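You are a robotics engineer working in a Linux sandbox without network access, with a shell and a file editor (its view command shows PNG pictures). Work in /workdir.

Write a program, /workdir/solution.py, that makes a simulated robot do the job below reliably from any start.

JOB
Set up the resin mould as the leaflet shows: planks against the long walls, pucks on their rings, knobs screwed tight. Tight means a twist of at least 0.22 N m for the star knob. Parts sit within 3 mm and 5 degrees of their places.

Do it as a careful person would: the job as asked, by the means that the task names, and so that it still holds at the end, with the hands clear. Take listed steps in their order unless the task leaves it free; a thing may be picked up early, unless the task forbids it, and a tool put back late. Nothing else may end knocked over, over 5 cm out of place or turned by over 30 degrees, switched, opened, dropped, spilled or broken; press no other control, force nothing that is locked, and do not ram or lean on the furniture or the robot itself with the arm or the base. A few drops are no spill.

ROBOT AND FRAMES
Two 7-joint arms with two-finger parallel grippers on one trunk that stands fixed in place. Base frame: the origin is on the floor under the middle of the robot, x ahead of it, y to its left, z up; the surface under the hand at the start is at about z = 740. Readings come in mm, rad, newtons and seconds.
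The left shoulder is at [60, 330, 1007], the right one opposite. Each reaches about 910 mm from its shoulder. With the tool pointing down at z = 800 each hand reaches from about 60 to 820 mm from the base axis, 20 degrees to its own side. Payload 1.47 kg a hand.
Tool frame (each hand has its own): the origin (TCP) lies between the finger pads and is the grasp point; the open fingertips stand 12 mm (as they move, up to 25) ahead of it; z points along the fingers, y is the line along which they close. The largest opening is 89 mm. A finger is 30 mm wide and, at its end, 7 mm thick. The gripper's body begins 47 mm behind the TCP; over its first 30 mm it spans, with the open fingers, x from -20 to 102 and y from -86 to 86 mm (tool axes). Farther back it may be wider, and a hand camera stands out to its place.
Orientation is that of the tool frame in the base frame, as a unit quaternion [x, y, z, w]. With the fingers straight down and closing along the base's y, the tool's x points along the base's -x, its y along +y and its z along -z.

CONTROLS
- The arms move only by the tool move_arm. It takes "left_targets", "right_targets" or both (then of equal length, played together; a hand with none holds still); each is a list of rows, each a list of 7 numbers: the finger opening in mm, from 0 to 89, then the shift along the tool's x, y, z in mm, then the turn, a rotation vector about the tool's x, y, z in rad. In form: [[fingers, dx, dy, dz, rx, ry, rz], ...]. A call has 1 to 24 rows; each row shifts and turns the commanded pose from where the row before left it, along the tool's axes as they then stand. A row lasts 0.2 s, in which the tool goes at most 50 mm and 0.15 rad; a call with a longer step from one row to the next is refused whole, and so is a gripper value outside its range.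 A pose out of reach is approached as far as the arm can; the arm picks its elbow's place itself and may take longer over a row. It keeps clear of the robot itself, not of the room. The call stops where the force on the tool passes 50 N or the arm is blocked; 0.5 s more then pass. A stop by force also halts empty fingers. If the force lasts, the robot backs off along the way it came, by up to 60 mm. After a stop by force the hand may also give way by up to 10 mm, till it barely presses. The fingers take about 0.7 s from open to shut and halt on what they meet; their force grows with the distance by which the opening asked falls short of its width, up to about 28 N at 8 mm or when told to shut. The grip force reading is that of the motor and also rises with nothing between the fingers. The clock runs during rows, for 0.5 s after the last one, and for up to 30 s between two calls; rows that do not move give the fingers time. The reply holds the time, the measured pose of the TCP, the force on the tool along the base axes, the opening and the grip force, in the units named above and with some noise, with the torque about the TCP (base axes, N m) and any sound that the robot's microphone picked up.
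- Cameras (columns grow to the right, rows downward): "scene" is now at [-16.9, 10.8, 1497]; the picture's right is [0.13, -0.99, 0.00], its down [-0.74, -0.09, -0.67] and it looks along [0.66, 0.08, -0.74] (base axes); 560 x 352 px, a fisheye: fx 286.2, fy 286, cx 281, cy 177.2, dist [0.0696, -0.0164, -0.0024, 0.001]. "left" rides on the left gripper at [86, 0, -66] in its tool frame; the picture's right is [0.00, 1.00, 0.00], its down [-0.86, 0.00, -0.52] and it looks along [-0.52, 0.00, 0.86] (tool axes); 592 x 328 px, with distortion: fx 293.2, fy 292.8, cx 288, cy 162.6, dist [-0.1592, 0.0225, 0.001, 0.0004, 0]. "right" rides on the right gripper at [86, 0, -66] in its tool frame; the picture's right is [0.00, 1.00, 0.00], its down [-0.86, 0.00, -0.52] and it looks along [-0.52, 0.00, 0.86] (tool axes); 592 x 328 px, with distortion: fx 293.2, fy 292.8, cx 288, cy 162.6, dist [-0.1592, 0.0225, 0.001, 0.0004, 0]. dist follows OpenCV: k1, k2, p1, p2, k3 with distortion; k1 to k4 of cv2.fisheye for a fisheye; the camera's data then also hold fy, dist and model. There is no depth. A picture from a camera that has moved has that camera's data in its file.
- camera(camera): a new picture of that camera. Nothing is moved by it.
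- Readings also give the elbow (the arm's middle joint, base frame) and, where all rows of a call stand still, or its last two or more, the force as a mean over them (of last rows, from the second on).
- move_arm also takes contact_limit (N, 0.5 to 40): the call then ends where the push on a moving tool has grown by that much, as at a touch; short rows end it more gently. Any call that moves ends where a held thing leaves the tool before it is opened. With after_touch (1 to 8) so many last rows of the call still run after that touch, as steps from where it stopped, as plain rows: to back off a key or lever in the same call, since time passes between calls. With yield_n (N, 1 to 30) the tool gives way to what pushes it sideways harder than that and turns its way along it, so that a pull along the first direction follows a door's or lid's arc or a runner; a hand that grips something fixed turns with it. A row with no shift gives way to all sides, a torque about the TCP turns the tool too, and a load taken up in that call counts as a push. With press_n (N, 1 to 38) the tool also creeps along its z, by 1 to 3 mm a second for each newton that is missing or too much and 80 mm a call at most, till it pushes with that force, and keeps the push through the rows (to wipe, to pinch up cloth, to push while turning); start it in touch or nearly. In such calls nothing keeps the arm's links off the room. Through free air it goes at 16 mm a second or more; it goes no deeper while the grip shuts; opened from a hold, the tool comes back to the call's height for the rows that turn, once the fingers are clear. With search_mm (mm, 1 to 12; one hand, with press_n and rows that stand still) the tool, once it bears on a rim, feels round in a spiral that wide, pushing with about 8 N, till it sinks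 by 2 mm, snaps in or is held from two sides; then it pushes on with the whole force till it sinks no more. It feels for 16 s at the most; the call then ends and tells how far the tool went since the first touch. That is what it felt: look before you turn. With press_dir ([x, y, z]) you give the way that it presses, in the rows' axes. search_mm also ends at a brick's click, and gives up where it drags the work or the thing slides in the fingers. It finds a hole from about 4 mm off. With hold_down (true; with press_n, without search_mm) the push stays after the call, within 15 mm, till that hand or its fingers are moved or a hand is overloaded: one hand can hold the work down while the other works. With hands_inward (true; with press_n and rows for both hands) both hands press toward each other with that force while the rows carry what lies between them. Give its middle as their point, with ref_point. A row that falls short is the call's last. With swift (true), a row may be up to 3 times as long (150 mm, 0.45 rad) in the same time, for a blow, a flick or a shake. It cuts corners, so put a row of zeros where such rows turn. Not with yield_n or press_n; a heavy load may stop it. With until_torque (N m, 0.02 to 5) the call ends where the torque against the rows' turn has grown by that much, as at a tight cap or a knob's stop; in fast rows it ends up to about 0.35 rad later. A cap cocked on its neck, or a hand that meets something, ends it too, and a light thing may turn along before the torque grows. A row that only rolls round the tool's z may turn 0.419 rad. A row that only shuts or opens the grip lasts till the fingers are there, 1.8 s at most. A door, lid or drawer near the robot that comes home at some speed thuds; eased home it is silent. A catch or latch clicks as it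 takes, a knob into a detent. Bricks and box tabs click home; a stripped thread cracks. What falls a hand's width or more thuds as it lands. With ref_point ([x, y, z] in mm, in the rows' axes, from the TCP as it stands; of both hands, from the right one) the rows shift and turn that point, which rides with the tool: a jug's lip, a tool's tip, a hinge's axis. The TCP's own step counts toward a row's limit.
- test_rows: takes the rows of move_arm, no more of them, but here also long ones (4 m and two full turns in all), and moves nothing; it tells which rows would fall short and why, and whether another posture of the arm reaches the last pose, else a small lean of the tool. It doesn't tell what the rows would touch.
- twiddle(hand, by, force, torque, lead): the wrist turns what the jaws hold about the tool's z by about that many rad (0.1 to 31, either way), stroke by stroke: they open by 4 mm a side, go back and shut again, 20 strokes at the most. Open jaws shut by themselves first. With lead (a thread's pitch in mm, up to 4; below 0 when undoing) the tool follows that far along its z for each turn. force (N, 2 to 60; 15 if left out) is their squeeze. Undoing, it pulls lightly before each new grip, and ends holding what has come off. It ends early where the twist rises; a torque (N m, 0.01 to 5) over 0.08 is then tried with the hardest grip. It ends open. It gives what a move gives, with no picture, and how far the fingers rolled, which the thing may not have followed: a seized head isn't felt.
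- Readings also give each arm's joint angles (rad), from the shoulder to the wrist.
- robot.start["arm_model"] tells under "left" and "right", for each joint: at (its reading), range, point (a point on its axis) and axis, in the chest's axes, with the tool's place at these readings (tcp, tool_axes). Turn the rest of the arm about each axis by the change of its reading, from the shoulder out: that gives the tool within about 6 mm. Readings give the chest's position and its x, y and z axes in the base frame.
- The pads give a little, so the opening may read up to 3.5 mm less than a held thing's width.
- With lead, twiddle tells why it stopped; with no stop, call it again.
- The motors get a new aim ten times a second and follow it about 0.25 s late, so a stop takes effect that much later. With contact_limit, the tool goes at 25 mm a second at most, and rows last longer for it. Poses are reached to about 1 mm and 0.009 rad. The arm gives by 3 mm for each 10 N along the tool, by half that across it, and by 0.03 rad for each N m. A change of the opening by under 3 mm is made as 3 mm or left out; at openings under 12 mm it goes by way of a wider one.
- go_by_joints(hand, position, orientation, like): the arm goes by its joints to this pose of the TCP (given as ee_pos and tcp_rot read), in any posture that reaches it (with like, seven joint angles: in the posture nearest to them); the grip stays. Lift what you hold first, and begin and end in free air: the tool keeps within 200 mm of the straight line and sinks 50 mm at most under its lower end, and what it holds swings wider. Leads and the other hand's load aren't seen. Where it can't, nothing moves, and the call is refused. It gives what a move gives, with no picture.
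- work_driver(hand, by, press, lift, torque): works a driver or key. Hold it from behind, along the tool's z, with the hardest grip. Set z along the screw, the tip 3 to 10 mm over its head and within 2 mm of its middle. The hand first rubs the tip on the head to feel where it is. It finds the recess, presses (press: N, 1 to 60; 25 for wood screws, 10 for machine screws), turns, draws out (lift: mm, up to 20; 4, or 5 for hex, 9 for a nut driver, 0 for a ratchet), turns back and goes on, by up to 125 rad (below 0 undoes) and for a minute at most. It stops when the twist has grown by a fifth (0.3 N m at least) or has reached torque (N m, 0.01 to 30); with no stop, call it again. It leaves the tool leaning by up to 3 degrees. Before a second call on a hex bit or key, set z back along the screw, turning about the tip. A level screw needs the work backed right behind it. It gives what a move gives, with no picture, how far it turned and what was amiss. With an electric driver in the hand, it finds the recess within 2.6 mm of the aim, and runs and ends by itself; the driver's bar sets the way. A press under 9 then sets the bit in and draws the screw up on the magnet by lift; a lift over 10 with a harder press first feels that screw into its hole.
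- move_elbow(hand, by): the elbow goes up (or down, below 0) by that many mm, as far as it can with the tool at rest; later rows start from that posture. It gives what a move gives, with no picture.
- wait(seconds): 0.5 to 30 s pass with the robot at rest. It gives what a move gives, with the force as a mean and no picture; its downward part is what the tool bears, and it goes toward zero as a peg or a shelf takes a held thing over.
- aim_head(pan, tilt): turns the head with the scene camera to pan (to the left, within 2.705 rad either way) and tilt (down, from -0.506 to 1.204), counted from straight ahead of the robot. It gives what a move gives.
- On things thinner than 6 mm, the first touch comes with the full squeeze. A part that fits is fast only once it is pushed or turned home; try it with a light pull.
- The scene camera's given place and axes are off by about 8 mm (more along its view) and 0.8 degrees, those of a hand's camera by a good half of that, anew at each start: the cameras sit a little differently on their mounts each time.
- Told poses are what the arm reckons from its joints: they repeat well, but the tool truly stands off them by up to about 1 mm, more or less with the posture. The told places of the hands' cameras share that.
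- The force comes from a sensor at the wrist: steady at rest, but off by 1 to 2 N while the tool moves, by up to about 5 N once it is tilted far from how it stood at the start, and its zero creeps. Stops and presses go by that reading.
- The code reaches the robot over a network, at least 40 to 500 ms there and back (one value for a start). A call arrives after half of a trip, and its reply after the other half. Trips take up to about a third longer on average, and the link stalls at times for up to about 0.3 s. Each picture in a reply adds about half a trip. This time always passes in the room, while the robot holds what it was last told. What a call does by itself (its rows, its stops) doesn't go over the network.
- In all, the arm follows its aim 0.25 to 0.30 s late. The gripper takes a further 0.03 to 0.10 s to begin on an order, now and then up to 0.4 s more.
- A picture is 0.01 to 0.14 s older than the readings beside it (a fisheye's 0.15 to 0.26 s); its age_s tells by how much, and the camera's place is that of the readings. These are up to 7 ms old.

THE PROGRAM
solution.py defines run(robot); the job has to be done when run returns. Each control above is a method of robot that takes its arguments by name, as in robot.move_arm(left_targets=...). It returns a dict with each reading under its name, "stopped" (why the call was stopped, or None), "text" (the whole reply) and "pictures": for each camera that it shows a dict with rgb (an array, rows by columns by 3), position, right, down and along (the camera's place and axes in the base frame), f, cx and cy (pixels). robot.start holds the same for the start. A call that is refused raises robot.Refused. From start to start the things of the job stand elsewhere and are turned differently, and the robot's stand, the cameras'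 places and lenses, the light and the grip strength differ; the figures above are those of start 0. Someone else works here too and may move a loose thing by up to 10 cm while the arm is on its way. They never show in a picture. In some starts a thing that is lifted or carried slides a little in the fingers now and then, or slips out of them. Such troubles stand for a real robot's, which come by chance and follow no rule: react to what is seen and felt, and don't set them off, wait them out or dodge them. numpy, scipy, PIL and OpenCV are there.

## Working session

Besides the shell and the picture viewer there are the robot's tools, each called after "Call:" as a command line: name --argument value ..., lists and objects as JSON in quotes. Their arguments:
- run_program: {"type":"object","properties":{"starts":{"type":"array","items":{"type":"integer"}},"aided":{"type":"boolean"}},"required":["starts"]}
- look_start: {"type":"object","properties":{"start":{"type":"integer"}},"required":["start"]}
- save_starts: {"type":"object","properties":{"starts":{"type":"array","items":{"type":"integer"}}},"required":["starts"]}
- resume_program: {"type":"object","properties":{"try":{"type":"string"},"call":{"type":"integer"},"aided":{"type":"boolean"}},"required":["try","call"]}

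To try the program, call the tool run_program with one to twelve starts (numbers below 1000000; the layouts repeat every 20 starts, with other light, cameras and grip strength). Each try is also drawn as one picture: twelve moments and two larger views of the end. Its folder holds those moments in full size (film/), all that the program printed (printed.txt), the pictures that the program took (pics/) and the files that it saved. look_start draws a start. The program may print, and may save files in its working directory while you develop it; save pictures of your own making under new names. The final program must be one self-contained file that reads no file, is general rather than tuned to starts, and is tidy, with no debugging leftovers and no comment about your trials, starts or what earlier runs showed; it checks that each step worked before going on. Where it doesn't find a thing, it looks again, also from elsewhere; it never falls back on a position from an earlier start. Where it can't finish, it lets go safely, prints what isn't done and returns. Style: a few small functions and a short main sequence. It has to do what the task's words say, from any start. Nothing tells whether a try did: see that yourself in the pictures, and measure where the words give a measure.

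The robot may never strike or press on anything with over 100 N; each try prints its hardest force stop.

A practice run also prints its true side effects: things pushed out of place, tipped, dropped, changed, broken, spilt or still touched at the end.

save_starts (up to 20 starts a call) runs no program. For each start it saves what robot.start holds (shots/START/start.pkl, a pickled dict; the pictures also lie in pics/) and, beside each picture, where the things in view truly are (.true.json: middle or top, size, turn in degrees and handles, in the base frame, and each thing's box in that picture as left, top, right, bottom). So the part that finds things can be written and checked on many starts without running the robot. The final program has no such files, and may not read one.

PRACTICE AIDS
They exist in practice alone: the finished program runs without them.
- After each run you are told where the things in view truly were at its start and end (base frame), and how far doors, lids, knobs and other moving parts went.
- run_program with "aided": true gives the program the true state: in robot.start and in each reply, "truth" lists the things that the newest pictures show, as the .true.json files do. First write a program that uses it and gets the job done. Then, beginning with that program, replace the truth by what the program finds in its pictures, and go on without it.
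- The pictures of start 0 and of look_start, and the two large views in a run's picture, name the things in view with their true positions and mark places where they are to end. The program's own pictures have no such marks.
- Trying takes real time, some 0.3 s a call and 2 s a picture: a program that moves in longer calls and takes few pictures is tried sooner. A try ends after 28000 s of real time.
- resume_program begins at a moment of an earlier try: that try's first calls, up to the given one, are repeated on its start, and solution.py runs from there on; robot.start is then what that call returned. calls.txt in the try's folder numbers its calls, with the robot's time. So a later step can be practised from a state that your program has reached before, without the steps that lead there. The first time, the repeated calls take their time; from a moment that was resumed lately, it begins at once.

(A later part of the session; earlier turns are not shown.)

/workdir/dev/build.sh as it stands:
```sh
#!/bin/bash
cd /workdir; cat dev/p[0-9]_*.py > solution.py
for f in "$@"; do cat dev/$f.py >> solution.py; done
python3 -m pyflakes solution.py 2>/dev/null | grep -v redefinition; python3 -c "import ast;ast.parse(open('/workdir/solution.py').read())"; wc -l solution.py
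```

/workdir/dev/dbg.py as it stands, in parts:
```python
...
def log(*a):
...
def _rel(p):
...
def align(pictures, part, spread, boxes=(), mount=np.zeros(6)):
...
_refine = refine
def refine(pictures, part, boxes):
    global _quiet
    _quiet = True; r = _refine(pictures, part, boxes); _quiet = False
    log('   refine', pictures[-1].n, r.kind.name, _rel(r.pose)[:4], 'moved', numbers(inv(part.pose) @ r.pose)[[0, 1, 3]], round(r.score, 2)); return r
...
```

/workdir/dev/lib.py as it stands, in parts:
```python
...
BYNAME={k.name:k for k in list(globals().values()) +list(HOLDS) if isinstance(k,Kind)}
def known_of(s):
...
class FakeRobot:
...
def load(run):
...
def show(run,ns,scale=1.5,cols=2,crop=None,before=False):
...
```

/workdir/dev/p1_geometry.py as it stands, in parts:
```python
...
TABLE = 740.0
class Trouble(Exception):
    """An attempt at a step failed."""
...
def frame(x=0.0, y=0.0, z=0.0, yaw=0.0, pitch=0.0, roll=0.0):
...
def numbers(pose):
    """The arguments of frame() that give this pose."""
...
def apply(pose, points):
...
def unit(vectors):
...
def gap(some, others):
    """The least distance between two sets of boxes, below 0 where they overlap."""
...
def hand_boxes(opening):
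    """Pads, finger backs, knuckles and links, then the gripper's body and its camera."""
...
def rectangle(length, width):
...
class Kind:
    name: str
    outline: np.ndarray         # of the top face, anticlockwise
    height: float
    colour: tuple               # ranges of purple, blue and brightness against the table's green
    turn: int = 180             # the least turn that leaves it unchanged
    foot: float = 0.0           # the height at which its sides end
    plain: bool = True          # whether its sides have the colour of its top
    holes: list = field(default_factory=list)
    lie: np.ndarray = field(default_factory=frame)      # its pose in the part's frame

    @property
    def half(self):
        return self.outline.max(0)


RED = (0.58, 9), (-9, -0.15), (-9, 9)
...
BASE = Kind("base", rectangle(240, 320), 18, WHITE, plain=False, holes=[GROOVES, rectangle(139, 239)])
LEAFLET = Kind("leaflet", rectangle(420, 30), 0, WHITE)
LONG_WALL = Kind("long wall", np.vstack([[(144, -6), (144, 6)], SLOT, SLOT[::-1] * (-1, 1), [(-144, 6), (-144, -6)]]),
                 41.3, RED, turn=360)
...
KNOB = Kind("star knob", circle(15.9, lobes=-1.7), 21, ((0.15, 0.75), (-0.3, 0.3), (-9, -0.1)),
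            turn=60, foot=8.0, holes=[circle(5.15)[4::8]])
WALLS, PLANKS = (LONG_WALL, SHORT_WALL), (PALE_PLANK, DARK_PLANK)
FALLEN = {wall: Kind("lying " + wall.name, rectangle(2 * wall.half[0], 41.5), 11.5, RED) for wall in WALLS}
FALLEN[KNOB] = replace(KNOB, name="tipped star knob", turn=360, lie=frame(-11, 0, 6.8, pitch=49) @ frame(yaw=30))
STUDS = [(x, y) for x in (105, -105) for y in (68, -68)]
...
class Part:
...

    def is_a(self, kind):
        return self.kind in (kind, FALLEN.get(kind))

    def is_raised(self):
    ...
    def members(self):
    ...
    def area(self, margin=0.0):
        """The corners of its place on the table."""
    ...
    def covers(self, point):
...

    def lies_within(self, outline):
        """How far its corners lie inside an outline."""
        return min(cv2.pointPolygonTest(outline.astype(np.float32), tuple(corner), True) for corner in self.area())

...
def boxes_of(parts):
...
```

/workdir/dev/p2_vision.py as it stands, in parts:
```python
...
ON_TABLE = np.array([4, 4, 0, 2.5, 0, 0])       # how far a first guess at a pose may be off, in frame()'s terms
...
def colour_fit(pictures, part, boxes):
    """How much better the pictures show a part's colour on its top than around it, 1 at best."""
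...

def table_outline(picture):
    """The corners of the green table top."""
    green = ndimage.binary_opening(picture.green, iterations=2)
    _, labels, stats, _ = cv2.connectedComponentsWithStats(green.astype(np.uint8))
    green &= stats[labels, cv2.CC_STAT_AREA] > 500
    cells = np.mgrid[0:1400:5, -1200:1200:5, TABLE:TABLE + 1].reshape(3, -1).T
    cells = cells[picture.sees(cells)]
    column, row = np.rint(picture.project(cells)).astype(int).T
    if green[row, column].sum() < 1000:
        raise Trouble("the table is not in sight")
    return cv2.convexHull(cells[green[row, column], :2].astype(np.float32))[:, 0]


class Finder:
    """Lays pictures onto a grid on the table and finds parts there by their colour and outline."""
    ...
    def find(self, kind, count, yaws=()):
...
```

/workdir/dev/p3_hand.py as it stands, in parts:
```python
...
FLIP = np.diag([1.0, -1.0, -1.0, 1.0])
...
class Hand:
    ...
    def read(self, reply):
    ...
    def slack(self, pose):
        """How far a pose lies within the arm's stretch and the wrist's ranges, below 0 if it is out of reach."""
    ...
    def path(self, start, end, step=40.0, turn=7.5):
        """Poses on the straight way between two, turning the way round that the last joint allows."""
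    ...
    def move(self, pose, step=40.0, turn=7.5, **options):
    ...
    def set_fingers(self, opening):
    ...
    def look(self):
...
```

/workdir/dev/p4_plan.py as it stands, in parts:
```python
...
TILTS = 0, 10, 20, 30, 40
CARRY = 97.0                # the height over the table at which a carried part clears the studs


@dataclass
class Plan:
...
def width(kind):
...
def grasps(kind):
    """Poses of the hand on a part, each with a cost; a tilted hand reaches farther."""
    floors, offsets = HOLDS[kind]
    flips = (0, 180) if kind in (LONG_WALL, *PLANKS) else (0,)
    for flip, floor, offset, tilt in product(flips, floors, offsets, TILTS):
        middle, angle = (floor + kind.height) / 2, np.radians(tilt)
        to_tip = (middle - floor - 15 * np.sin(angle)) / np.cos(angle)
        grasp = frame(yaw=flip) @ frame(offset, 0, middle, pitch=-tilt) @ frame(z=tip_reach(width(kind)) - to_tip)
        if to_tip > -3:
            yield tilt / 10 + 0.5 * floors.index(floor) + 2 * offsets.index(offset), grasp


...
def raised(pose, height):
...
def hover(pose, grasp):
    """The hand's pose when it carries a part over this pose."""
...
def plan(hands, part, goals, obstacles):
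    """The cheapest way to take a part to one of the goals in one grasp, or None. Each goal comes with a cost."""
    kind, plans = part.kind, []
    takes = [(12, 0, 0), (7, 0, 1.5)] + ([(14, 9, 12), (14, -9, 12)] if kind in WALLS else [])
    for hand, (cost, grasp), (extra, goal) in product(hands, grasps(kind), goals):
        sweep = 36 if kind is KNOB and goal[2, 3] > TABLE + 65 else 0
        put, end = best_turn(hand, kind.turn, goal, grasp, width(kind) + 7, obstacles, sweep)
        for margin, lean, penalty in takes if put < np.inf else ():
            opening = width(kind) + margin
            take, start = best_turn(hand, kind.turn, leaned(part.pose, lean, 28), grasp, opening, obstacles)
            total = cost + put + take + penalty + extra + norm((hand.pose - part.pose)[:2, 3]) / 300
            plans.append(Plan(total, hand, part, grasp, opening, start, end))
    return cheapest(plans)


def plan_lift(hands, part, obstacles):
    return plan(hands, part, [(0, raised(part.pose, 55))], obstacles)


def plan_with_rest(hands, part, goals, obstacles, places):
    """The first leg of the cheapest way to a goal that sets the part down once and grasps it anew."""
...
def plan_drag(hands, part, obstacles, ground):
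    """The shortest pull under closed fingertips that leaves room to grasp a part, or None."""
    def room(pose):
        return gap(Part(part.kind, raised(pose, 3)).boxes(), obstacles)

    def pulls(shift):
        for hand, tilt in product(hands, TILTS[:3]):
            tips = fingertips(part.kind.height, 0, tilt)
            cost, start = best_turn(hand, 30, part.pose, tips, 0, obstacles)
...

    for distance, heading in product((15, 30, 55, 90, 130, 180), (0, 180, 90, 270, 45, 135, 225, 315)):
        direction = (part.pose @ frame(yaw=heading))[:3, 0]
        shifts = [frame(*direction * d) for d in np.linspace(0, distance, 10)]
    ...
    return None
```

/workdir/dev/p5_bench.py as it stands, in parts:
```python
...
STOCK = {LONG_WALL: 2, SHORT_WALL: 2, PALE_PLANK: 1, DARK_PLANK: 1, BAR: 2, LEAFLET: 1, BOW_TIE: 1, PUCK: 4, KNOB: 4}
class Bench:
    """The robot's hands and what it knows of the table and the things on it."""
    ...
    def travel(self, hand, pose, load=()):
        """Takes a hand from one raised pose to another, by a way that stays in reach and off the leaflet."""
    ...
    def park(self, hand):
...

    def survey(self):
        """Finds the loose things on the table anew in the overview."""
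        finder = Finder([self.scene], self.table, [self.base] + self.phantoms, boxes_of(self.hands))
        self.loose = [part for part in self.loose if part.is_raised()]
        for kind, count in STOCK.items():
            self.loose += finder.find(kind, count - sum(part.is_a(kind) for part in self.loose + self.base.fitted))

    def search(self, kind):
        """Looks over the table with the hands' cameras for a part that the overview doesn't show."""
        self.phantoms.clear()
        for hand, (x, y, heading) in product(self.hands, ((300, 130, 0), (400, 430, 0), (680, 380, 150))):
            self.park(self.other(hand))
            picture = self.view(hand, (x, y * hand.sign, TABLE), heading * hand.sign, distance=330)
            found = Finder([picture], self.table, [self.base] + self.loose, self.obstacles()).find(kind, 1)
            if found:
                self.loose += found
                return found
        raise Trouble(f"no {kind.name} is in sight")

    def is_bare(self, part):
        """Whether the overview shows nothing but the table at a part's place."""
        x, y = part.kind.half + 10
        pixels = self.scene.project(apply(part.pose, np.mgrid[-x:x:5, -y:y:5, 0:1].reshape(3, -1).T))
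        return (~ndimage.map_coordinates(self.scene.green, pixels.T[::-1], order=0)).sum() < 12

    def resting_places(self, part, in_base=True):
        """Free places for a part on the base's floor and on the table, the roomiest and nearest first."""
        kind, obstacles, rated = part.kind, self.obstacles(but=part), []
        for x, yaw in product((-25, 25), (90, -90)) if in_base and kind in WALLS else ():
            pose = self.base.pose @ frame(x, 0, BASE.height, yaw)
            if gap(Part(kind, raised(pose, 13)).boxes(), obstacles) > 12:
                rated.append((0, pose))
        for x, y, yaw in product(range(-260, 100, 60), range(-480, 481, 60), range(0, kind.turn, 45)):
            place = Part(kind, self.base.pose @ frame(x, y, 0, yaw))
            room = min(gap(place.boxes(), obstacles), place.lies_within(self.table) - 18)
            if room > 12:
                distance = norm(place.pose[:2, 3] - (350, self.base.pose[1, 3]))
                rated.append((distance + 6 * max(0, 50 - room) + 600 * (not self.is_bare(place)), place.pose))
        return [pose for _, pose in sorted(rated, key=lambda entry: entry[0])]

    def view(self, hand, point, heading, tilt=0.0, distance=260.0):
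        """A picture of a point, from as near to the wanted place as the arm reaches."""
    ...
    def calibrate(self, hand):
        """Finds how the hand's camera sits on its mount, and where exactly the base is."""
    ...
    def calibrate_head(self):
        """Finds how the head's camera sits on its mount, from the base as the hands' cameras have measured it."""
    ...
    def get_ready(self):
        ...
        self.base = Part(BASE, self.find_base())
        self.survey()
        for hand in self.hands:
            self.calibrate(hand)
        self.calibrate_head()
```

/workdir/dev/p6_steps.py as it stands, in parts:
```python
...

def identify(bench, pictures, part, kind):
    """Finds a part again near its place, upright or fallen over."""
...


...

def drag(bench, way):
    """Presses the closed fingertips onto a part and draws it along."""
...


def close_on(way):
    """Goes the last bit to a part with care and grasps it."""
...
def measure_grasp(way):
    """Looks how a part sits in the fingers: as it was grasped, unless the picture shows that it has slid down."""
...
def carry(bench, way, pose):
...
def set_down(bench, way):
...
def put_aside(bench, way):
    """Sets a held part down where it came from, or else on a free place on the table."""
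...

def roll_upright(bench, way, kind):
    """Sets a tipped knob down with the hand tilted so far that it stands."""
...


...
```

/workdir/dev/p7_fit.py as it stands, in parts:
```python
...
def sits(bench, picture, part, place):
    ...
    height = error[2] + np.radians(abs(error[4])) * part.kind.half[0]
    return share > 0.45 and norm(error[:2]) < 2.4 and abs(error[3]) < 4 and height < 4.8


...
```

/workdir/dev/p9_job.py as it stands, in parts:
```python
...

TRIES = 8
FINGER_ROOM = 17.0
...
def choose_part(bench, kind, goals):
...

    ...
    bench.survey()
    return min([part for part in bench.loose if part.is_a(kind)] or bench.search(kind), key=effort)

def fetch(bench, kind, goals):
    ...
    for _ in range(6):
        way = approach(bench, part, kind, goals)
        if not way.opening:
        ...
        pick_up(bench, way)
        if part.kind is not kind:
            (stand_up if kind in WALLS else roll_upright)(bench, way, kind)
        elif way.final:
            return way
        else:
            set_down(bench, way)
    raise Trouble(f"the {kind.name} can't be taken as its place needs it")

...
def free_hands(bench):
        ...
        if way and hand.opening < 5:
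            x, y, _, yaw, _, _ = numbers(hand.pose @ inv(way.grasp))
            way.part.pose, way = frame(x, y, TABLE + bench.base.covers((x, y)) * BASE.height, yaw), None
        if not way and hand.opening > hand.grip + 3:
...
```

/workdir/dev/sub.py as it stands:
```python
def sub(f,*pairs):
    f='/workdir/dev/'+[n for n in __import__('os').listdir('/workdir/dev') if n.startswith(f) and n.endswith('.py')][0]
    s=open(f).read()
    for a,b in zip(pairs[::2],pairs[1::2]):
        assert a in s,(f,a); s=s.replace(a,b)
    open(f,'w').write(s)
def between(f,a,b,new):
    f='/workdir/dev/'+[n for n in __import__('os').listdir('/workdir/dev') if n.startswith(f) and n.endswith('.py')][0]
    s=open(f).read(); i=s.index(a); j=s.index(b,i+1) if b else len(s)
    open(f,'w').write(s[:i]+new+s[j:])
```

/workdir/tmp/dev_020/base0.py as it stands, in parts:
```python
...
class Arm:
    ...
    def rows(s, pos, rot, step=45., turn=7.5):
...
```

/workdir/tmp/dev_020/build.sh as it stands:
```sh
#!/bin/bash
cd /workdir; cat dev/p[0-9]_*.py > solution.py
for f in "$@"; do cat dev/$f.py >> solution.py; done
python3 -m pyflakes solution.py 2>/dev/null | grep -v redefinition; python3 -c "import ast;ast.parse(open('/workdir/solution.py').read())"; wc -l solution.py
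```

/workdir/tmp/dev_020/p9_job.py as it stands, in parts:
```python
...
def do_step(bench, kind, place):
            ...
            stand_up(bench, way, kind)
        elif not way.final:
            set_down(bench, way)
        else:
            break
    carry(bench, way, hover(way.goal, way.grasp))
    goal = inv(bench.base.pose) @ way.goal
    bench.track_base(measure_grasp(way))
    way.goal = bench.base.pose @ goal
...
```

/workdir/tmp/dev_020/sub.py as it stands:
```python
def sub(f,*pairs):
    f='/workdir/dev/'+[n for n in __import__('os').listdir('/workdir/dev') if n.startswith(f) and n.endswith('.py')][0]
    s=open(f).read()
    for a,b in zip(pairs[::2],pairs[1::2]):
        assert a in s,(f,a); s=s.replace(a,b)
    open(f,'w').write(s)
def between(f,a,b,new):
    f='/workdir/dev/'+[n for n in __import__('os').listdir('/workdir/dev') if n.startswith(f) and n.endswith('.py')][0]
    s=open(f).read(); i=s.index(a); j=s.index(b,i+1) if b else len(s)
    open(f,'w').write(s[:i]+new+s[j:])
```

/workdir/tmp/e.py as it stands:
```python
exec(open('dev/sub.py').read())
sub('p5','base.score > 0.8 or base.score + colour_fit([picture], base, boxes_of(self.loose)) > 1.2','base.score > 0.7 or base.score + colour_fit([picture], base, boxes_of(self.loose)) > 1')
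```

```bash
cd /workdir; cp -r dev tmp/dev_024b; cat > tmp/e1.py <<'EOF'
exec(open('dev/sub.py').read())
sub('p1',
'''FALLEN = {wall: Kind("lying " + wall.name, rectangle(2 * wall.half[0], 41.5), 11.5, RED) for wall in WALLS}
''','''LYING = [Kind("lying " + wall.name, rectangle(2 * wall.half[0], 41.5), 11.5, RED, turn=360) for wall in WALLS]
FALLEN = dict(zip(WALLS, LYING))        # a lying wall's top faces along its y
''',
'''    def is_a(self, kind):
        return self.kind in (kind, FALLEN.get(kind))
''','''    @property
    def upright(self):
        """Its kind, also when it has fallen over."""
        return next((kind for kind, fallen in FALLEN.items() if fallen is self.kind), self.kind)
''')
between('p2','def refine(','def table_outline','''def refine(pictures, part, boxes, aslant=False):
    """Fits a resting part to pictures, whichever way it is turned. Gives it anew, with a score for the fit."""
    spread = ON_TABLE * (1.3, 1.3, 0, max(1, 150 / part.kind.half[0]), 0, 0)
    spread += np.r_[0, 0, 8, 0, np.clip(150 / part.kind.half, 4, 12)] * aslant

    def fit(turn):
        pose = part.pose @ frame(yaw=turn)
        for scale in (1, 1, 0.4) if aslant else (1,):
            pose, share, _ = align(pictures, Part(part.kind, pose), scale * spread, boxes)
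        return pose, share

    turns = range(0, part.kind.turn, 30 if part.kind.half[0] < 20 else 180)
    pose, share = max(map(fit, turns), key=lambda fit: fit[1])
    return Part(part.kind, pose, score=(share + colour_fit(pictures, Part(part.kind, pose), boxes)) / 2)


''')
sub('p4',
'''CARRY = 97.0                # the height over the table at which a carried part clears the studs
''','''CARRY = 97.0                # the height over the table at which a carried part clears the studs
HANDOVERS = [(0, frame(440, 0, TABLE + 130, yaw, roll=45) @ frame(z=-6)) for yaw in (0, 180)]
''',
'''flips = (0, 180) if kind in (LONG_WALL, *PLANKS) else (0,)''','''flips = (0, 180) if kind in (LONG_WALL, *PLANKS, *LYING) else (0,)''',
'''        sweep = 36 if kind is KNOB''','''        if goals is HANDOVERS and min((goal @ grasp)[0, 0], goal[1, 2] * hand.sign) < 0:
            continue        # a hand gives a wall from its own side, with its camera ahead
        sweep = 36 if kind is KNOB''',
'''    return plan(hands, part, [(0, raised(part.pose, 55))], obstacles)
''','''    return plan(hands, part, [(0, frame(x, 0, 55) @ part.pose) for x in (0, -40)], obstacles)
''',
'''    for distance, heading in product((15, 30, 55, 90, 130, 180), (0, 180, 90, 270, 45, 135, 225, 315)):
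''','''    drags = product((15, 30, 55, 90, 130, 180), (0, 180, 90, 270, 45, 135, 225, 315))
    for distance, heading in sorted(drags, key=lambda drag: part.kind in WALLS and drag[1] % 180 > 0):
''',
'''"""The shortest pull under closed fingertips that leaves room to grasp a part, or None."""''',
'''"""The shortest pull under closed fingertips that leaves room to grasp a part; lengthwise if it may topple."""''')
between('p5','    def survey(self):','    def is_bare','''    def survey(self):
        """Finds the loose things anew in the overview, but for the walls, whose tops only their history tells."""
        self.loose = [part for part in self.loose if part.is_raised() or part.upright in WALLS]
        finder = Finder([self.scene], self.table, [self.base] + self.loose + self.phantoms, boxes_of(self.hands))
        for kind, count in STOCK.items():
            self.loose += finder.find(kind, count - sum(part.upright is kind for part in self.loose + self.base.fitted))

    def spot(self, pictures, area, part):
        """The best fit of a part in an area: near its place or not, upright or fallen, flat or on other things."""
        others = [other for other in self.loose + self.base.members()[1:] if other is not part]
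        alike = [other for other in others if other.kind.colour == part.kind.colour]
        boxes = self.obstacles(but=part)
        best = refine(pictures, part, boxes)
        for level, kind in product(range(0, 75, 15), filter(None, (part.upright, FALLEN.get(part.upright)))):
            if best.score < (0.72 if level else 0.8):
                for found in Finder(pictures, area, alike if level else others, boxes, TABLE + level).find(kind, 1):
                    fit = refine(pictures, found, boxes, aslant=level > 0)
                    fit.score -= 0.07 * (kind is not part.upright) + 0.1 * (level > 0)
                    apart = all(norm((fit.pose - other.pose)[:3, 3]) > 12 for other in alike)
                    best = fit if apart and fit.score > best.score and fit.pose[2, 3] > TABLE - 3 else best
        return best if best.score > 0.55 else None

    def search(self, kind):
        """Looks over the mould and the table with the hands' cameras for a part that the overview doesn't show."""
        self.phantoms.clear()
        for hand in self.hands:
            self.park(self.other(hand))
            mould = apply(self.base.pose, (0, 70 * hand.sign, 0))[:2] * (1, hand.sign)
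            for (x, y), heading in (mould, 0), ((300, 130), 0), ((400, 430), 0), ((680, 380), 150):
                middle = frame(x, y * hand.sign, TABLE)
                picture = self.view(hand, middle[:3, 3], heading * hand.sign, distance=330)
                found = self.spot([picture], rectangle(560, 560) + middle[:2, 3], Part(kind, middle))
                if found and found.lies_within(self.table) > -20:
                    self.loose.append(found)
                    return [found]
        raise Trouble(f"no {kind.name} is in sight")

''')
sub('p5','if in_base and kind in WALLS else ()','if in_base and part.upright in WALLS else ()',
'''        self.survey()
        for hand in self.hands:
            self.calibrate(hand)
        self.calibrate_head()
''','''        self.survey()
        for hand in self.hands:
            self.calibrate(hand)
        self.calibrate_head()
        self.loose = []
        self.survey()
''')
between('p6','def identify(','def drag(','''def identify(bench, pictures, part):
    """Finds a part again near its place, and tells whether it is there. A wall's top falls away from where it stood."""
    found = bench.spot(pictures, part.area(60), part)
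    if found:
        top = part.pose[:2, 1] if part.kind in LYING else (found.pose - part.pose)[:2, 3]
        backward = found.kind in LYING and found.pose[:2, 1] @ top < 0
        part.kind, part.pose = found.kind, found.pose @ frame(yaw=180 * backward)
    return found is not None


def look_at(bench, hand, part, above):
    """Measures a part and its neighbours from two places; a long part is also seen from over one of its ends."""
    ends = [frame(*shift * unit(above[:3, 0] * (1, 1, 0))) @ above for shift in (-130, 75)]
    sides = [frame(*shift * unit(above[:3, 1] * (1, 1, 0))) @ above for shift in (-50, 50)]
    pictures = []
    for pose in max(ends if part.kind.half[0] > 100 else sides, key=hand.slack), above:
        bench.travel(hand, pose)
        pictures.append(hand.look())
    near = [other for other in bench.loose if other.kind is not LEAFLET and gap(other.boxes(), part.boxes()) < 40]
    for other in near:
        fit = refine(pictures, other, bench.obstacles(but=other))
        other.pose = fit.pose if fit.score > 0.6 and other.kind not in LYING and other is not part else other.pose
    if not identify(bench, pictures, part):
        bench.loose.remove(part)
        bench.phantoms.append(part)
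        raise Trouble(f"the {part.kind.name} is not where it was seen")
    for other in near:
        if other is not part and other.upright in WALLS:
            identify(bench, pictures, other)
        if other is not part and part.covers(other.pose[:2, 3]) and not part.is_raised():
            bench.loose.remove(other)


def choose_way(bench, part, goals):
    """Plans the next thing to do with a part: take it to a goal, set it right or nearer, or drag it clear."""
    hands, obstacles = bench.hands, bench.obstacles(but=part)
    goals = HANDOVERS if part.kind in LYING else goals
    way = plan_lift(hands, part, obstacles)
    if not way or bench.misses > 1:
        way = plan_drag(hands, part, obstacles, bench.base.area() if part.is_raised() else bench.table) or way
    if way and way.opening and part.kind is not FALLEN[KNOB]:
        way = plan(hands, part, goals, obstacles) or plan_with_rest(hands, part, goals, obstacles,
                                                                    bench.resting_places(part))
    if not way:
        raise Trouble(f"no way to take the {part.kind.name} to its place")
    return way


def approach(bench, part, goals):
    """Closes in on a part, looking at it until the plan holds."""
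    way = choose_way(bench, part, goals)
    for _ in range(4):
        hand, expected = way.hand, part.pose
        bench.park(bench.other(hand))
        hand.grip = way.opening
        look_at(bench, hand, part, hover(way.start, way.grasp))
        way = choose_way(bench, part, goals)
        if way.hand is hand and norm((part.pose - expected)[:2, 3]) < 25:
            hand.grip = way.opening
            bench.travel(hand, hover(way.start, way.grasp))
            return way
    raise Trouble(f"the {part.kind.name} keeps changing its place")


''')
between('p6','def roll_upright(',None,'''def roll_upright(bench, way):
    """Sets a tipped knob down with the hand tilted so far that it stands."""
    way.part.kind, way.grasp = KNOB, inv(way.part.kind.lie) @ way.grasp
    put_aside(bench, way)


def stand_up(bench, way):
    """Hands a lying wall over to the other hand, which sets it down upright."""
    giver, taker, part = way.hand, bench.other(way.hand), way.part
    carry(bench, way, way.goal @ way.grasp)
    measure_grasp(way)
    ahead = frame(yaw=90 + 90 * giver.sign)
    pose = part.pose @ frame(z=6, roll=-90) @ frame(z=-21) @ ahead
    second = Plan(0, taker, Part(part.upright, pose), frame((ahead @ way.grasp)[0, 3] + 90, 0, 38), 34, pose, pose)
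    taker.grip = second.opening
    bench.travel(taker, pose @ frame(z=150) @ second.grasp)
    taker.move(pose @ frame(z=40) @ second.grasp, step=20)
    close_on(second)
    opening = width(part.kind) + 12
    part.kind, second.part, giver.way = part.upright, part, None
    giver.set_fingers(opening)
    giver.move(giver.pose @ frame(z=120), step=20)
    bench.park(giver)
    put_aside(bench, second)
''')
sub('p7','return share > 0.45 and norm','return share > (0.3 if part.kind is KNOB else 0.45) and norm')
sub('p9','TRIES = 8','TRIES = 12','if part.is_a(kind)] or','if part.upright is kind] or',
'approach(bench, part, kind, goals)','approach(bench, part, goals)',
'''        if part.kind is not kind:
            (stand_up if kind in WALLS else roll_upright)(bench, way, kind)
        elif way.final:
            return way
        else:
            set_down(bench, way)
''','''        if not way.final:
            set_down(bench, way)
        elif part.kind is not kind:
            (stand_up if kind in WALLS else roll_upright)(bench, way)
        else:
            return way
''',
'''            x, y, _, yaw, _, _ = numbers(hand.pose @ inv(way.grasp))
''','''            lost = hand.pose @ inv(way.grasp)       # the hand goes on a little before it stops
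            back = (way.start - lost)[:2, 3]
            x, y, _, yaw, _, _ = numbers(frame(*unit(back) * min(norm(back), 80)) @ lost)
''')
EOF
python3 tmp/e1.py; grep -n "is_a(" dev/p*.py dev/dbg.py; sed -i 's/^def refine(pictures, part, boxes):/def refine(pictures, part, boxes, aslant=False):/; s/r = _refine(pictures, part, boxes); /r = _refine(pictures, part, boxes, aslant); /; s/_rel(r.pose)\[:4\], .moved./_rel(r.pose)[:6 if aslant else 4], "moved"/' dev/dbg.py; dev/build.sh dbg
python3 - <<'EOF'
exec(open('/workdir/dev/lib.py').read())
for c,g in HANDOVERS: print(g.round(2))
for sign in (1,-1): print((frame(440,0,TABLE+130,roll=-45*sign)@frame(z=-6,yaw=90+90*sign)).round(2))
EOF
```

```text
1514 solution.py
[[  1.     0.     0.   440.  ]
 [  0.     0.71  -0.71   4.24]
 [  0.     0.71   0.71 865.76]
 [  0.     0.     0.     1.  ]]
[[ -1.    -0.     0.   440.  ]
 [  0.    -0.71   0.71  -4.24]
 [  0.     0.71   0.71 865.76]
 [  0.     0.     0.     1.  ]]
[[ -1.    -0.     0.   440.  ]
 [  0.    -0.71   0.71  -4.24]
 [ -0.     0.71   0.71 865.76]
 [  0.     0.     0.     1.  ]]
[[  1.     0.     0.   440.  ]
 [  0.     0.71  -0.71   4.24]
 [  0.     0.71   0.71 865.76]
 [  0.     0.     0.     1.  ]]
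```

```bash
cd /workdir; cat > tmp/e2.py <<'EOF'
exec(open('dev/sub.py').read())
between('p6','    near = [other for other in bench.loose','def choose_way(','''    unsure = []
    for other in bench.loose:
        if other is not part and other.kind is not LEAFLET and gap(other.boxes(), part.boxes()) < 40:
            fit = refine(pictures, other, bench.obstacles(but=other))
            if fit.score > 0.6 and other.kind not in LYING:
                other.pose = fit.pose
            elif other.upright in WALLS:
                unsure.append(other)
    if not identify(bench, pictures, part):
        bench.loose.remove(part)
        bench.phantoms.append(part)
        raise Trouble(f"the {part.kind.name} is not where it was seen")
    for wall in unsure:
        identify(bench, pictures, wall)
    bench.loose = [other for other in bench.loose if other is part or not part.clashes_with(other)]


''')
sub('p1','''    def lies_within(self, outline):''','''    def clashes_with(self, other):
        """Whether the other part's middle would lie inside this one."""
        level = abs(other.pose[2, 3] - self.pose[2, 3]) < 3
        return level and other.kind is not LEAFLET and self.covers(other.pose[:2, 3])

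    def lies_within(self, outline):''')
sub('p5','''        finder = Finder([self.scene], self.table, [self.base] + self.loose + self.phantoms, boxes_of(self.hands))
''','''        known, boxes = [self.base] + self.loose + self.phantoms, boxes_of(self.hands + self.loose)
        finder = Finder([self.scene], self.table, known, boxes)
''')
EOF
python3 tmp/e2.py
cat > dev/xdrop.py <<'EOF'


# ---- staged drops (development only)
_rng = []; _dropped = set(); _carry = carry
def carry(bench, way, pose):
    n = len(bench.base.fitted) + 1
    if not _rng:
        _rng.append(np.random.default_rng(int(bench.base.pose[0, 3] * 1000) % 100000))
        first = _rng[0].choice([1, 5, 8, 12]); _rng.append({int(first)} | {k for k in range(first, 18) if _rng[0].random() < 0.45})
        log('PLAN', sorted(_rng[1]))
    if n in _rng[1] and n not in _dropped and way.final:
        _dropped.add(n); hand = way.hand; poses = hand.path(hand.pose, pose)
        k = int(_rng[0].integers(1, len(poses) + 1)); rows = []
        for i, (before, after) in enumerate(zip([hand.pose] + poses, poses[:k + 1])):
            step = FLIP @ inv(before) @ after @ FLIP
            rows.append(np.r_[0 if i < k - 1 else hand.opening + 12, step[:3, 3], Rotation.from_matrix(step[:3, :3]).as_rotvec()].tolist())
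        while rows:
            hand.read(bench.robot.move_arm(**{hand.side + '_targets': rows[:24]})); rows = rows[24:]
        hand.set_fingers(hand.opening + 4); hand.set_fingers(0)
        log('LOST', way.part.kind.name.replace(' ', '_'), *_rel(hand.pose)[:3].round())
        raise Trouble('staged drop of the ' + way.part.kind.name)
    return _carry(bench, way, pose)
def tighten_all(bench): pass
TRIES = 7
EOF
dev/build.sh dbg xdrop; python3 - <<'EOF'
exec(open('/workdir/dev/lib.py').read())
P,F=load('024_start34'); S=pickle.load(open('/workdir/runs/024_start34/states.pkl','rb'))
b=Bench(FakeRobot(14)); b.table=S[2][1]
b.base=Part(BASE,S[2][2],fitted=[Part(BYNAME[a],p) for a,p in S[2][6]]); b.loose=[Part(BYNAME[a],p) for a,p in S[1][5] if a!='long wall']
for pair in (44,45),(48,49):
    w=Part(LONG_WALL,frame(450,-259,740,-45)); b.loose.append(w); t=time.time()
    print(identify(b,[P[i] for i in pair],w),w.kind.name,numbers(w.pose),time.time()-t); t=time.time()
    way=choose_way(b,w,[]); print(way.hand.side,way.cost,numbers(way.grasp),numbers(way.goal),way.final,time.time()-t)
    b.loose.remove(w)
EOF
```

```text
1546 solution.py
True lying long wall [ 470.91 -240.7   766.7   -44.83   -9.02   -7.39] 5.3652331829071045Traceback (most recent call last):
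  File "<stdin>", line 8, in <module>
  File "/workdir/dev/p6_steps.py", line 52, in choose_way
    bench.resting_places(part))
    ~~~~~~~~~~~~~~~~~~~~^^^^^^
  File "/workdir/dev/p5_bench.py", line 137, in resting_places
    rated.append((distance + 6 * max(0, 50 - room) + 600 * (not self.is_bare(place)), place.pose))
                                                                ~~~~~~~~~~~~^^^^^^^
  File "/workdir/dev/p5_bench.py", line 122, in is_bare
    pixels = self.scene.project(apply(part.pose, np.mgrid[-x:x:5, -y:y:5, 0:1].reshape(3, -1).T))
             ^^^^^^^^^^^^^^^^^^
AttributeError: 'NoneType' object has no attribute 'project'
```

```bash
cd /workdir; python3 - <<'EOF'
exec(open('/workdir/dev/lib.py').read())
P,F=load('024_start34'); S=pickle.load(open('/workdir/runs/024_start34/states.pkl','rb'))
b=Bench(FakeRobot(14)); b.table=S[2][1]; b.scene=[p for p in P[:44] if p.hand is None][-1]
b.base=Part(BASE,S[2][2],fitted=[Part(BYNAME[a],p) for a,p in S[2][6]]); b.loose=[Part(BYNAME[a],p) for a,p in S[1][5] if a!='long wall']
for pose in frame(471,-241,767,-45,-9,-7.4),frame(471,-241,767,-45,-9,-7.4)@frame(yaw=180):
    w=Part(LYING[0],pose); b.loose.append(w); t=time.time()
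    way=choose_way(b,w,[]); print(way.hand.side,way.cost,numbers(way.grasp),numbers(way.goal),way.final,time.time()-t)
    b.loose.remove(w)
# all layouts: each wall toppled to either side
import json
for s in range(0,20,3):
    table,known=known_of(s); b=Bench(FakeRobot(s)); b.table=table; b.is_bare=lambda p:True
    b.base=[p for p in known if p.kind is BASE][0]; b.loose=[p for p in known if p.kind is not BASE]; out=[]
    for w in [p for p in b.loose if p.kind in WALLS]:
        for flip in 0,180:
            kind,pose=w.kind,w.pose; w.kind=FALLEN[kind]; w.pose=pose@frame(yaw=flip)@frame(0,27)
            if gap(w.boxes(),b.obstacles(but=w))>0:
                t=time.time()
                try: way=choose_way(b,w,[]); out.append('%s%s%.0f(%.0fs)'%(way.hand.side[0],'D' if not way.opening else 'F' if way.final else 'R',way.cost,time.time()-t))
                except Trouble: out.append('NONE')
            w.kind,w.pose=kind,pose
    print(s,out,flush=True)
EOF
```

```text
Traceback (most recent call last):
  File "<stdin>", line 7, in <module>
  File "/workdir/dev/p6_steps.py", line 54, in choose_way
    raise Trouble(f"no way to take the {part.kind.name} to its place")
Trouble: no way to take the lying long wall to its place
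```

```bash
cd /workdir; python3 - <<'EOF'
exec(open('/workdir/dev/lib.py').read())
P,F=load('024_start34'); S=pickle.load(open('/workdir/runs/024_start34/states.pkl','rb'))
b=Bench(FakeRobot(14)); b.table=S[2][1]; b.scene=[p for p in P[:44] if p.hand is None][-1]
b.base=Part(BASE,S[2][2],fitted=[Part(BYNAME[a],p) for a,p in S[2][6]]); b.loose=[Part(BYNAME[a],p) for a,p in S[1][5] if a!='long wall']
for hand in b.hands:
  for _,goal in HANDOVERS:
    for c,g in grasps(LYING[0]):
        if min((goal @ g)[0, 0], goal[1, 2] * hand.sign) >= 0:
            print(hand.side,numbers(g),'%.0f %.0f %.0f'%(hand.slack(goal@g),hand.slack(hover(goal,g)),gap(goal@g@hand_boxes(48),b.obstacles())))
w=Part(LYING[0],frame(471,-241,767,-45,-9,-7.4)); b.loose.append(w)
way=plan_lift(b.hands,w,b.obstacles(but=w)); print(way and (way.hand.side,way.cost,numbers(way.grasp)))
for c,g in grasps(LYING[0]): print(numbers(g),b.hands[1].slack(w.pose@g).round(),gap(w.pose@g@hand_boxes(48.5),b.obstacles(but=w)).round())
print(len(b.resting_places(w)))
EOF
```

```text
left [ 30.    -0.    25.73 180.     0.     0.  ] -8 8 31
left [ 33.74  -0.    27.97 180.   -10.     0.  ] -42 -24 37
left [ 38.25  -0.    29.43 180.   -20.     0.  ] -73 -53 44
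left [ 55.    -0.    25.73 180.     0.     0.  ] -13 5 48
left [ 58.74  -0.    27.97 180.   -10.     0.  ] -46 -27 55
left [ 63.25  -0.    29.43 180.   -20.     0.  ] -77 -55 61
right [-30.     0.    25.73   0.     0.     0.  ] -8 8 30
right [-33.74   0.    27.97   0.   -10.     0.  ] -42 -24 31
right [-38.25   0.    29.43   0.   -20.     0.  ] -73 -53 35
right [-55.     0.    25.73   0.     0.     0.  ] -13 5 33
right [-58.74   0.    27.97   0.   -10.     0.  ] -46 -27 34
right [-63.25   0.    29.43   0.   -20.     0.  ] -77 -55 38
('right', np.float64(1.3533257077735037), array([-30.  ,   0.  ,  25.73,   0.  ,   0.  ,   0.  ]))
[-30.     0.    25.73   0.     0.     0.  ] 45.0 7.0
[-33.74   0.    27.97   0.   -10.     0.  ] 37.0 8.0
[-38.25   0.    29.43   0.   -20.     0.  ] 30.0 8.0
[-55.     0.    25.73   0.     0.     0.  ] 45.0 7.0
[-58.74   0.    27.97   0.   -10.     0.  ] 38.0 9.0
[-63.25   0.    29.43   0.   -20.     0.  ] 34.0 9.0
[ 30.    -0.    25.73 180.     0.     0.  ] 48.0 14.0
[ 33.74  -0.    27.97 180.   -10.     0.  ] 64.0 19.0
[ 38.25  -0.    29.43 180.   -20.     0.  ] 77.0 19.0
[ 55.    -0.    25.73 180.     0.     0.  ] 50.0 8.0
[ 58.74  -0.    27.97 180.   -10.     0.  ] 67.0 8.0
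[ 63.25  -0.    29.43 180.   -20.     0.  ] 72.0 8.0
14
```

```bash
cd /workdir; python3 - <<'EOF'
exec(open('/workdir/dev/lib.py').read())
b=Bench(FakeRobot(14)); L,R=b.hands
for x in 400,440,470,500:
  for z in 130,160,190:
    goal=frame(x,0,TABLE+z,0,roll=45)@frame(z=-6); o=[]
    for off in -30,-55:
        g=frame(off,0,25.7); pose=goal@frame(z=6,roll=-90)@frame(z=-21)
        o+=[R.slack(goal@g),L.slack(pose@frame(off+90,0,38)),L.slack(pose@frame(off+90,0,188))]
    print(x,z,np.round(o))
print([ (round(p.pose[0,3]),round(p.pose[1,3])) for s in range(20) for p in known_of(s)[1] if p.kind is LEAFLET])
EOF
```

```text
400 130 [-16.   2.  70. -21.  -4.  69.]
400 160 [-3. 12. 80. -7.  7. 80.]
400 190 [10. 22. 91.  7. 18. 91.]
440 130 [ -8.  10.  72. -13.   5.  71.]
440 160 [ 4. 20. 82. -0. 15. 81.]
440 190 [15. 29. 92. 12. 25. 91.]
470 130 [-2. 17. 75. -7. 11. 73.]
470 160 [ 9. 26. 84.  5. 21. 82.]
470 190 [20. 35. 94. 16. 30. 92.]
500 130 [ 5. 24. 78. -1. 18. 75.]
500 160 [15. 32. 88. 10. 27. 85.]
500 190 [25. 41. 97. 21. 36. 94.]Traceback (most recent call last):
  File "<stdin>", line 10, in <module>
  File "<string>", line 19, in known_of
FileNotFoundError: [Errno 2] No such file or directory: '/workdir/tmp/known0.pkl'
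```

```bash
cd /workdir; python3 - <<'EOF'
exec(open('dev/sub.py').read())
sub('p4','frame(440, 0, TABLE + 130, yaw, roll=45)','frame(465, 0, TABLE + 160, yaw, roll=42)')
EOF
ls tmp/known*; cat > dev/t30.py <<'EOF'
exec(open('/workdir/dev/lib.py').read())
for run in sorted(glob.glob('/workdir/runs/02[34]*')):
    S=pickle.load(open(run+'/states.pkl','rb'))
    if 1 not in S: continue
    b=Bench(FakeRobot(0)); b.table=S[1][1]; b.is_bare=lambda p:True
    b.base=Part(BASE,S[1][2]); b.loose=[Part(BYNAME[a],p) for a,p in S[1][5]]; out=[]
    for w in [p for p in b.loose if p.kind in WALLS]:
        for flip in 0,180:
            kind,pose=w.kind,w.pose; w.kind=FALLEN[kind]; w.pose=pose@frame(yaw=flip)@frame(0,27)
            if gap(w.boxes(),b.obstacles(but=w))>0:
                t=time.time()
                try: way=choose_way(b,w,[]); out.append('%s%s%.0f(%.0fs)'%(way.hand.side[0],'D' if not way.opening else 'F' if way.final else 'R',way.cost,time.time()-t))
                except Trouble: out.append('NONE')
            w.kind,w.pose=kind,pose
    print(run[-11:],[numbers(p.pose)[:2].round() for p in b.loose if p.kind is LEAFLET],' '.join(out),flush=True)
EOF
timeout 560 python3 dev/t30.py
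```

```text
tmp/known15.pkl
tmp/known2.pkl
tmp/known3.pkl
tmp/known4.pkl
tmp/known6.pkl
/023_start1 [array([888., -17.])] lD0(0s) lR34(1s) lF18(0s) rF7(0s) rR11(0s) rF32(0s)
023_start12 [array([ 729., -119.])] rF28(0s) rR29(0s) rF37(0s)
023_start13 [array([ 786., -112.])] lF9(0s) lD0(1s) rF8(0s) rF13(0s) rF13(0s) rF8(0s)
/023_start5 [array([741., -96.])] rR13(0s) rF8(0s)
024_start21 [array([892., -23.])] lF10(0s) lR27(0s) rF7(0s) rF9(0s) rF10(0s)
024_start22 [array([895.,  47.])] lR32(1s) lF28(0s) rF15(0s) rF8(0s) rR10(1s)
024_start23 [array([815.,  19.])] lR15(1s) lF7(0s) rR28(0s)
024_start29 [array([856.,   4.])] lF13(0s) rR10(0s) rD10(0s) rD22(1s)
024_start31 [array([892., -97.])] lD0(0s) rF8(0s) rF8(0s) rR14(0s)
024_start34 [array([712.,  58.])] rR11(0s) rR20(0s) rF14(0s)
024_start35 [array([921.,  44.])] lD0(0s) rR11(0s) rF8(0s) rF9(0s)
024_start37 [array([825.,  -7.])] rF12(0s) rF9(0s) rF9(0s)
```

```bash
cd /workdir; dev/build.sh dbg xdrop
```

```text
1546 solution.py
```

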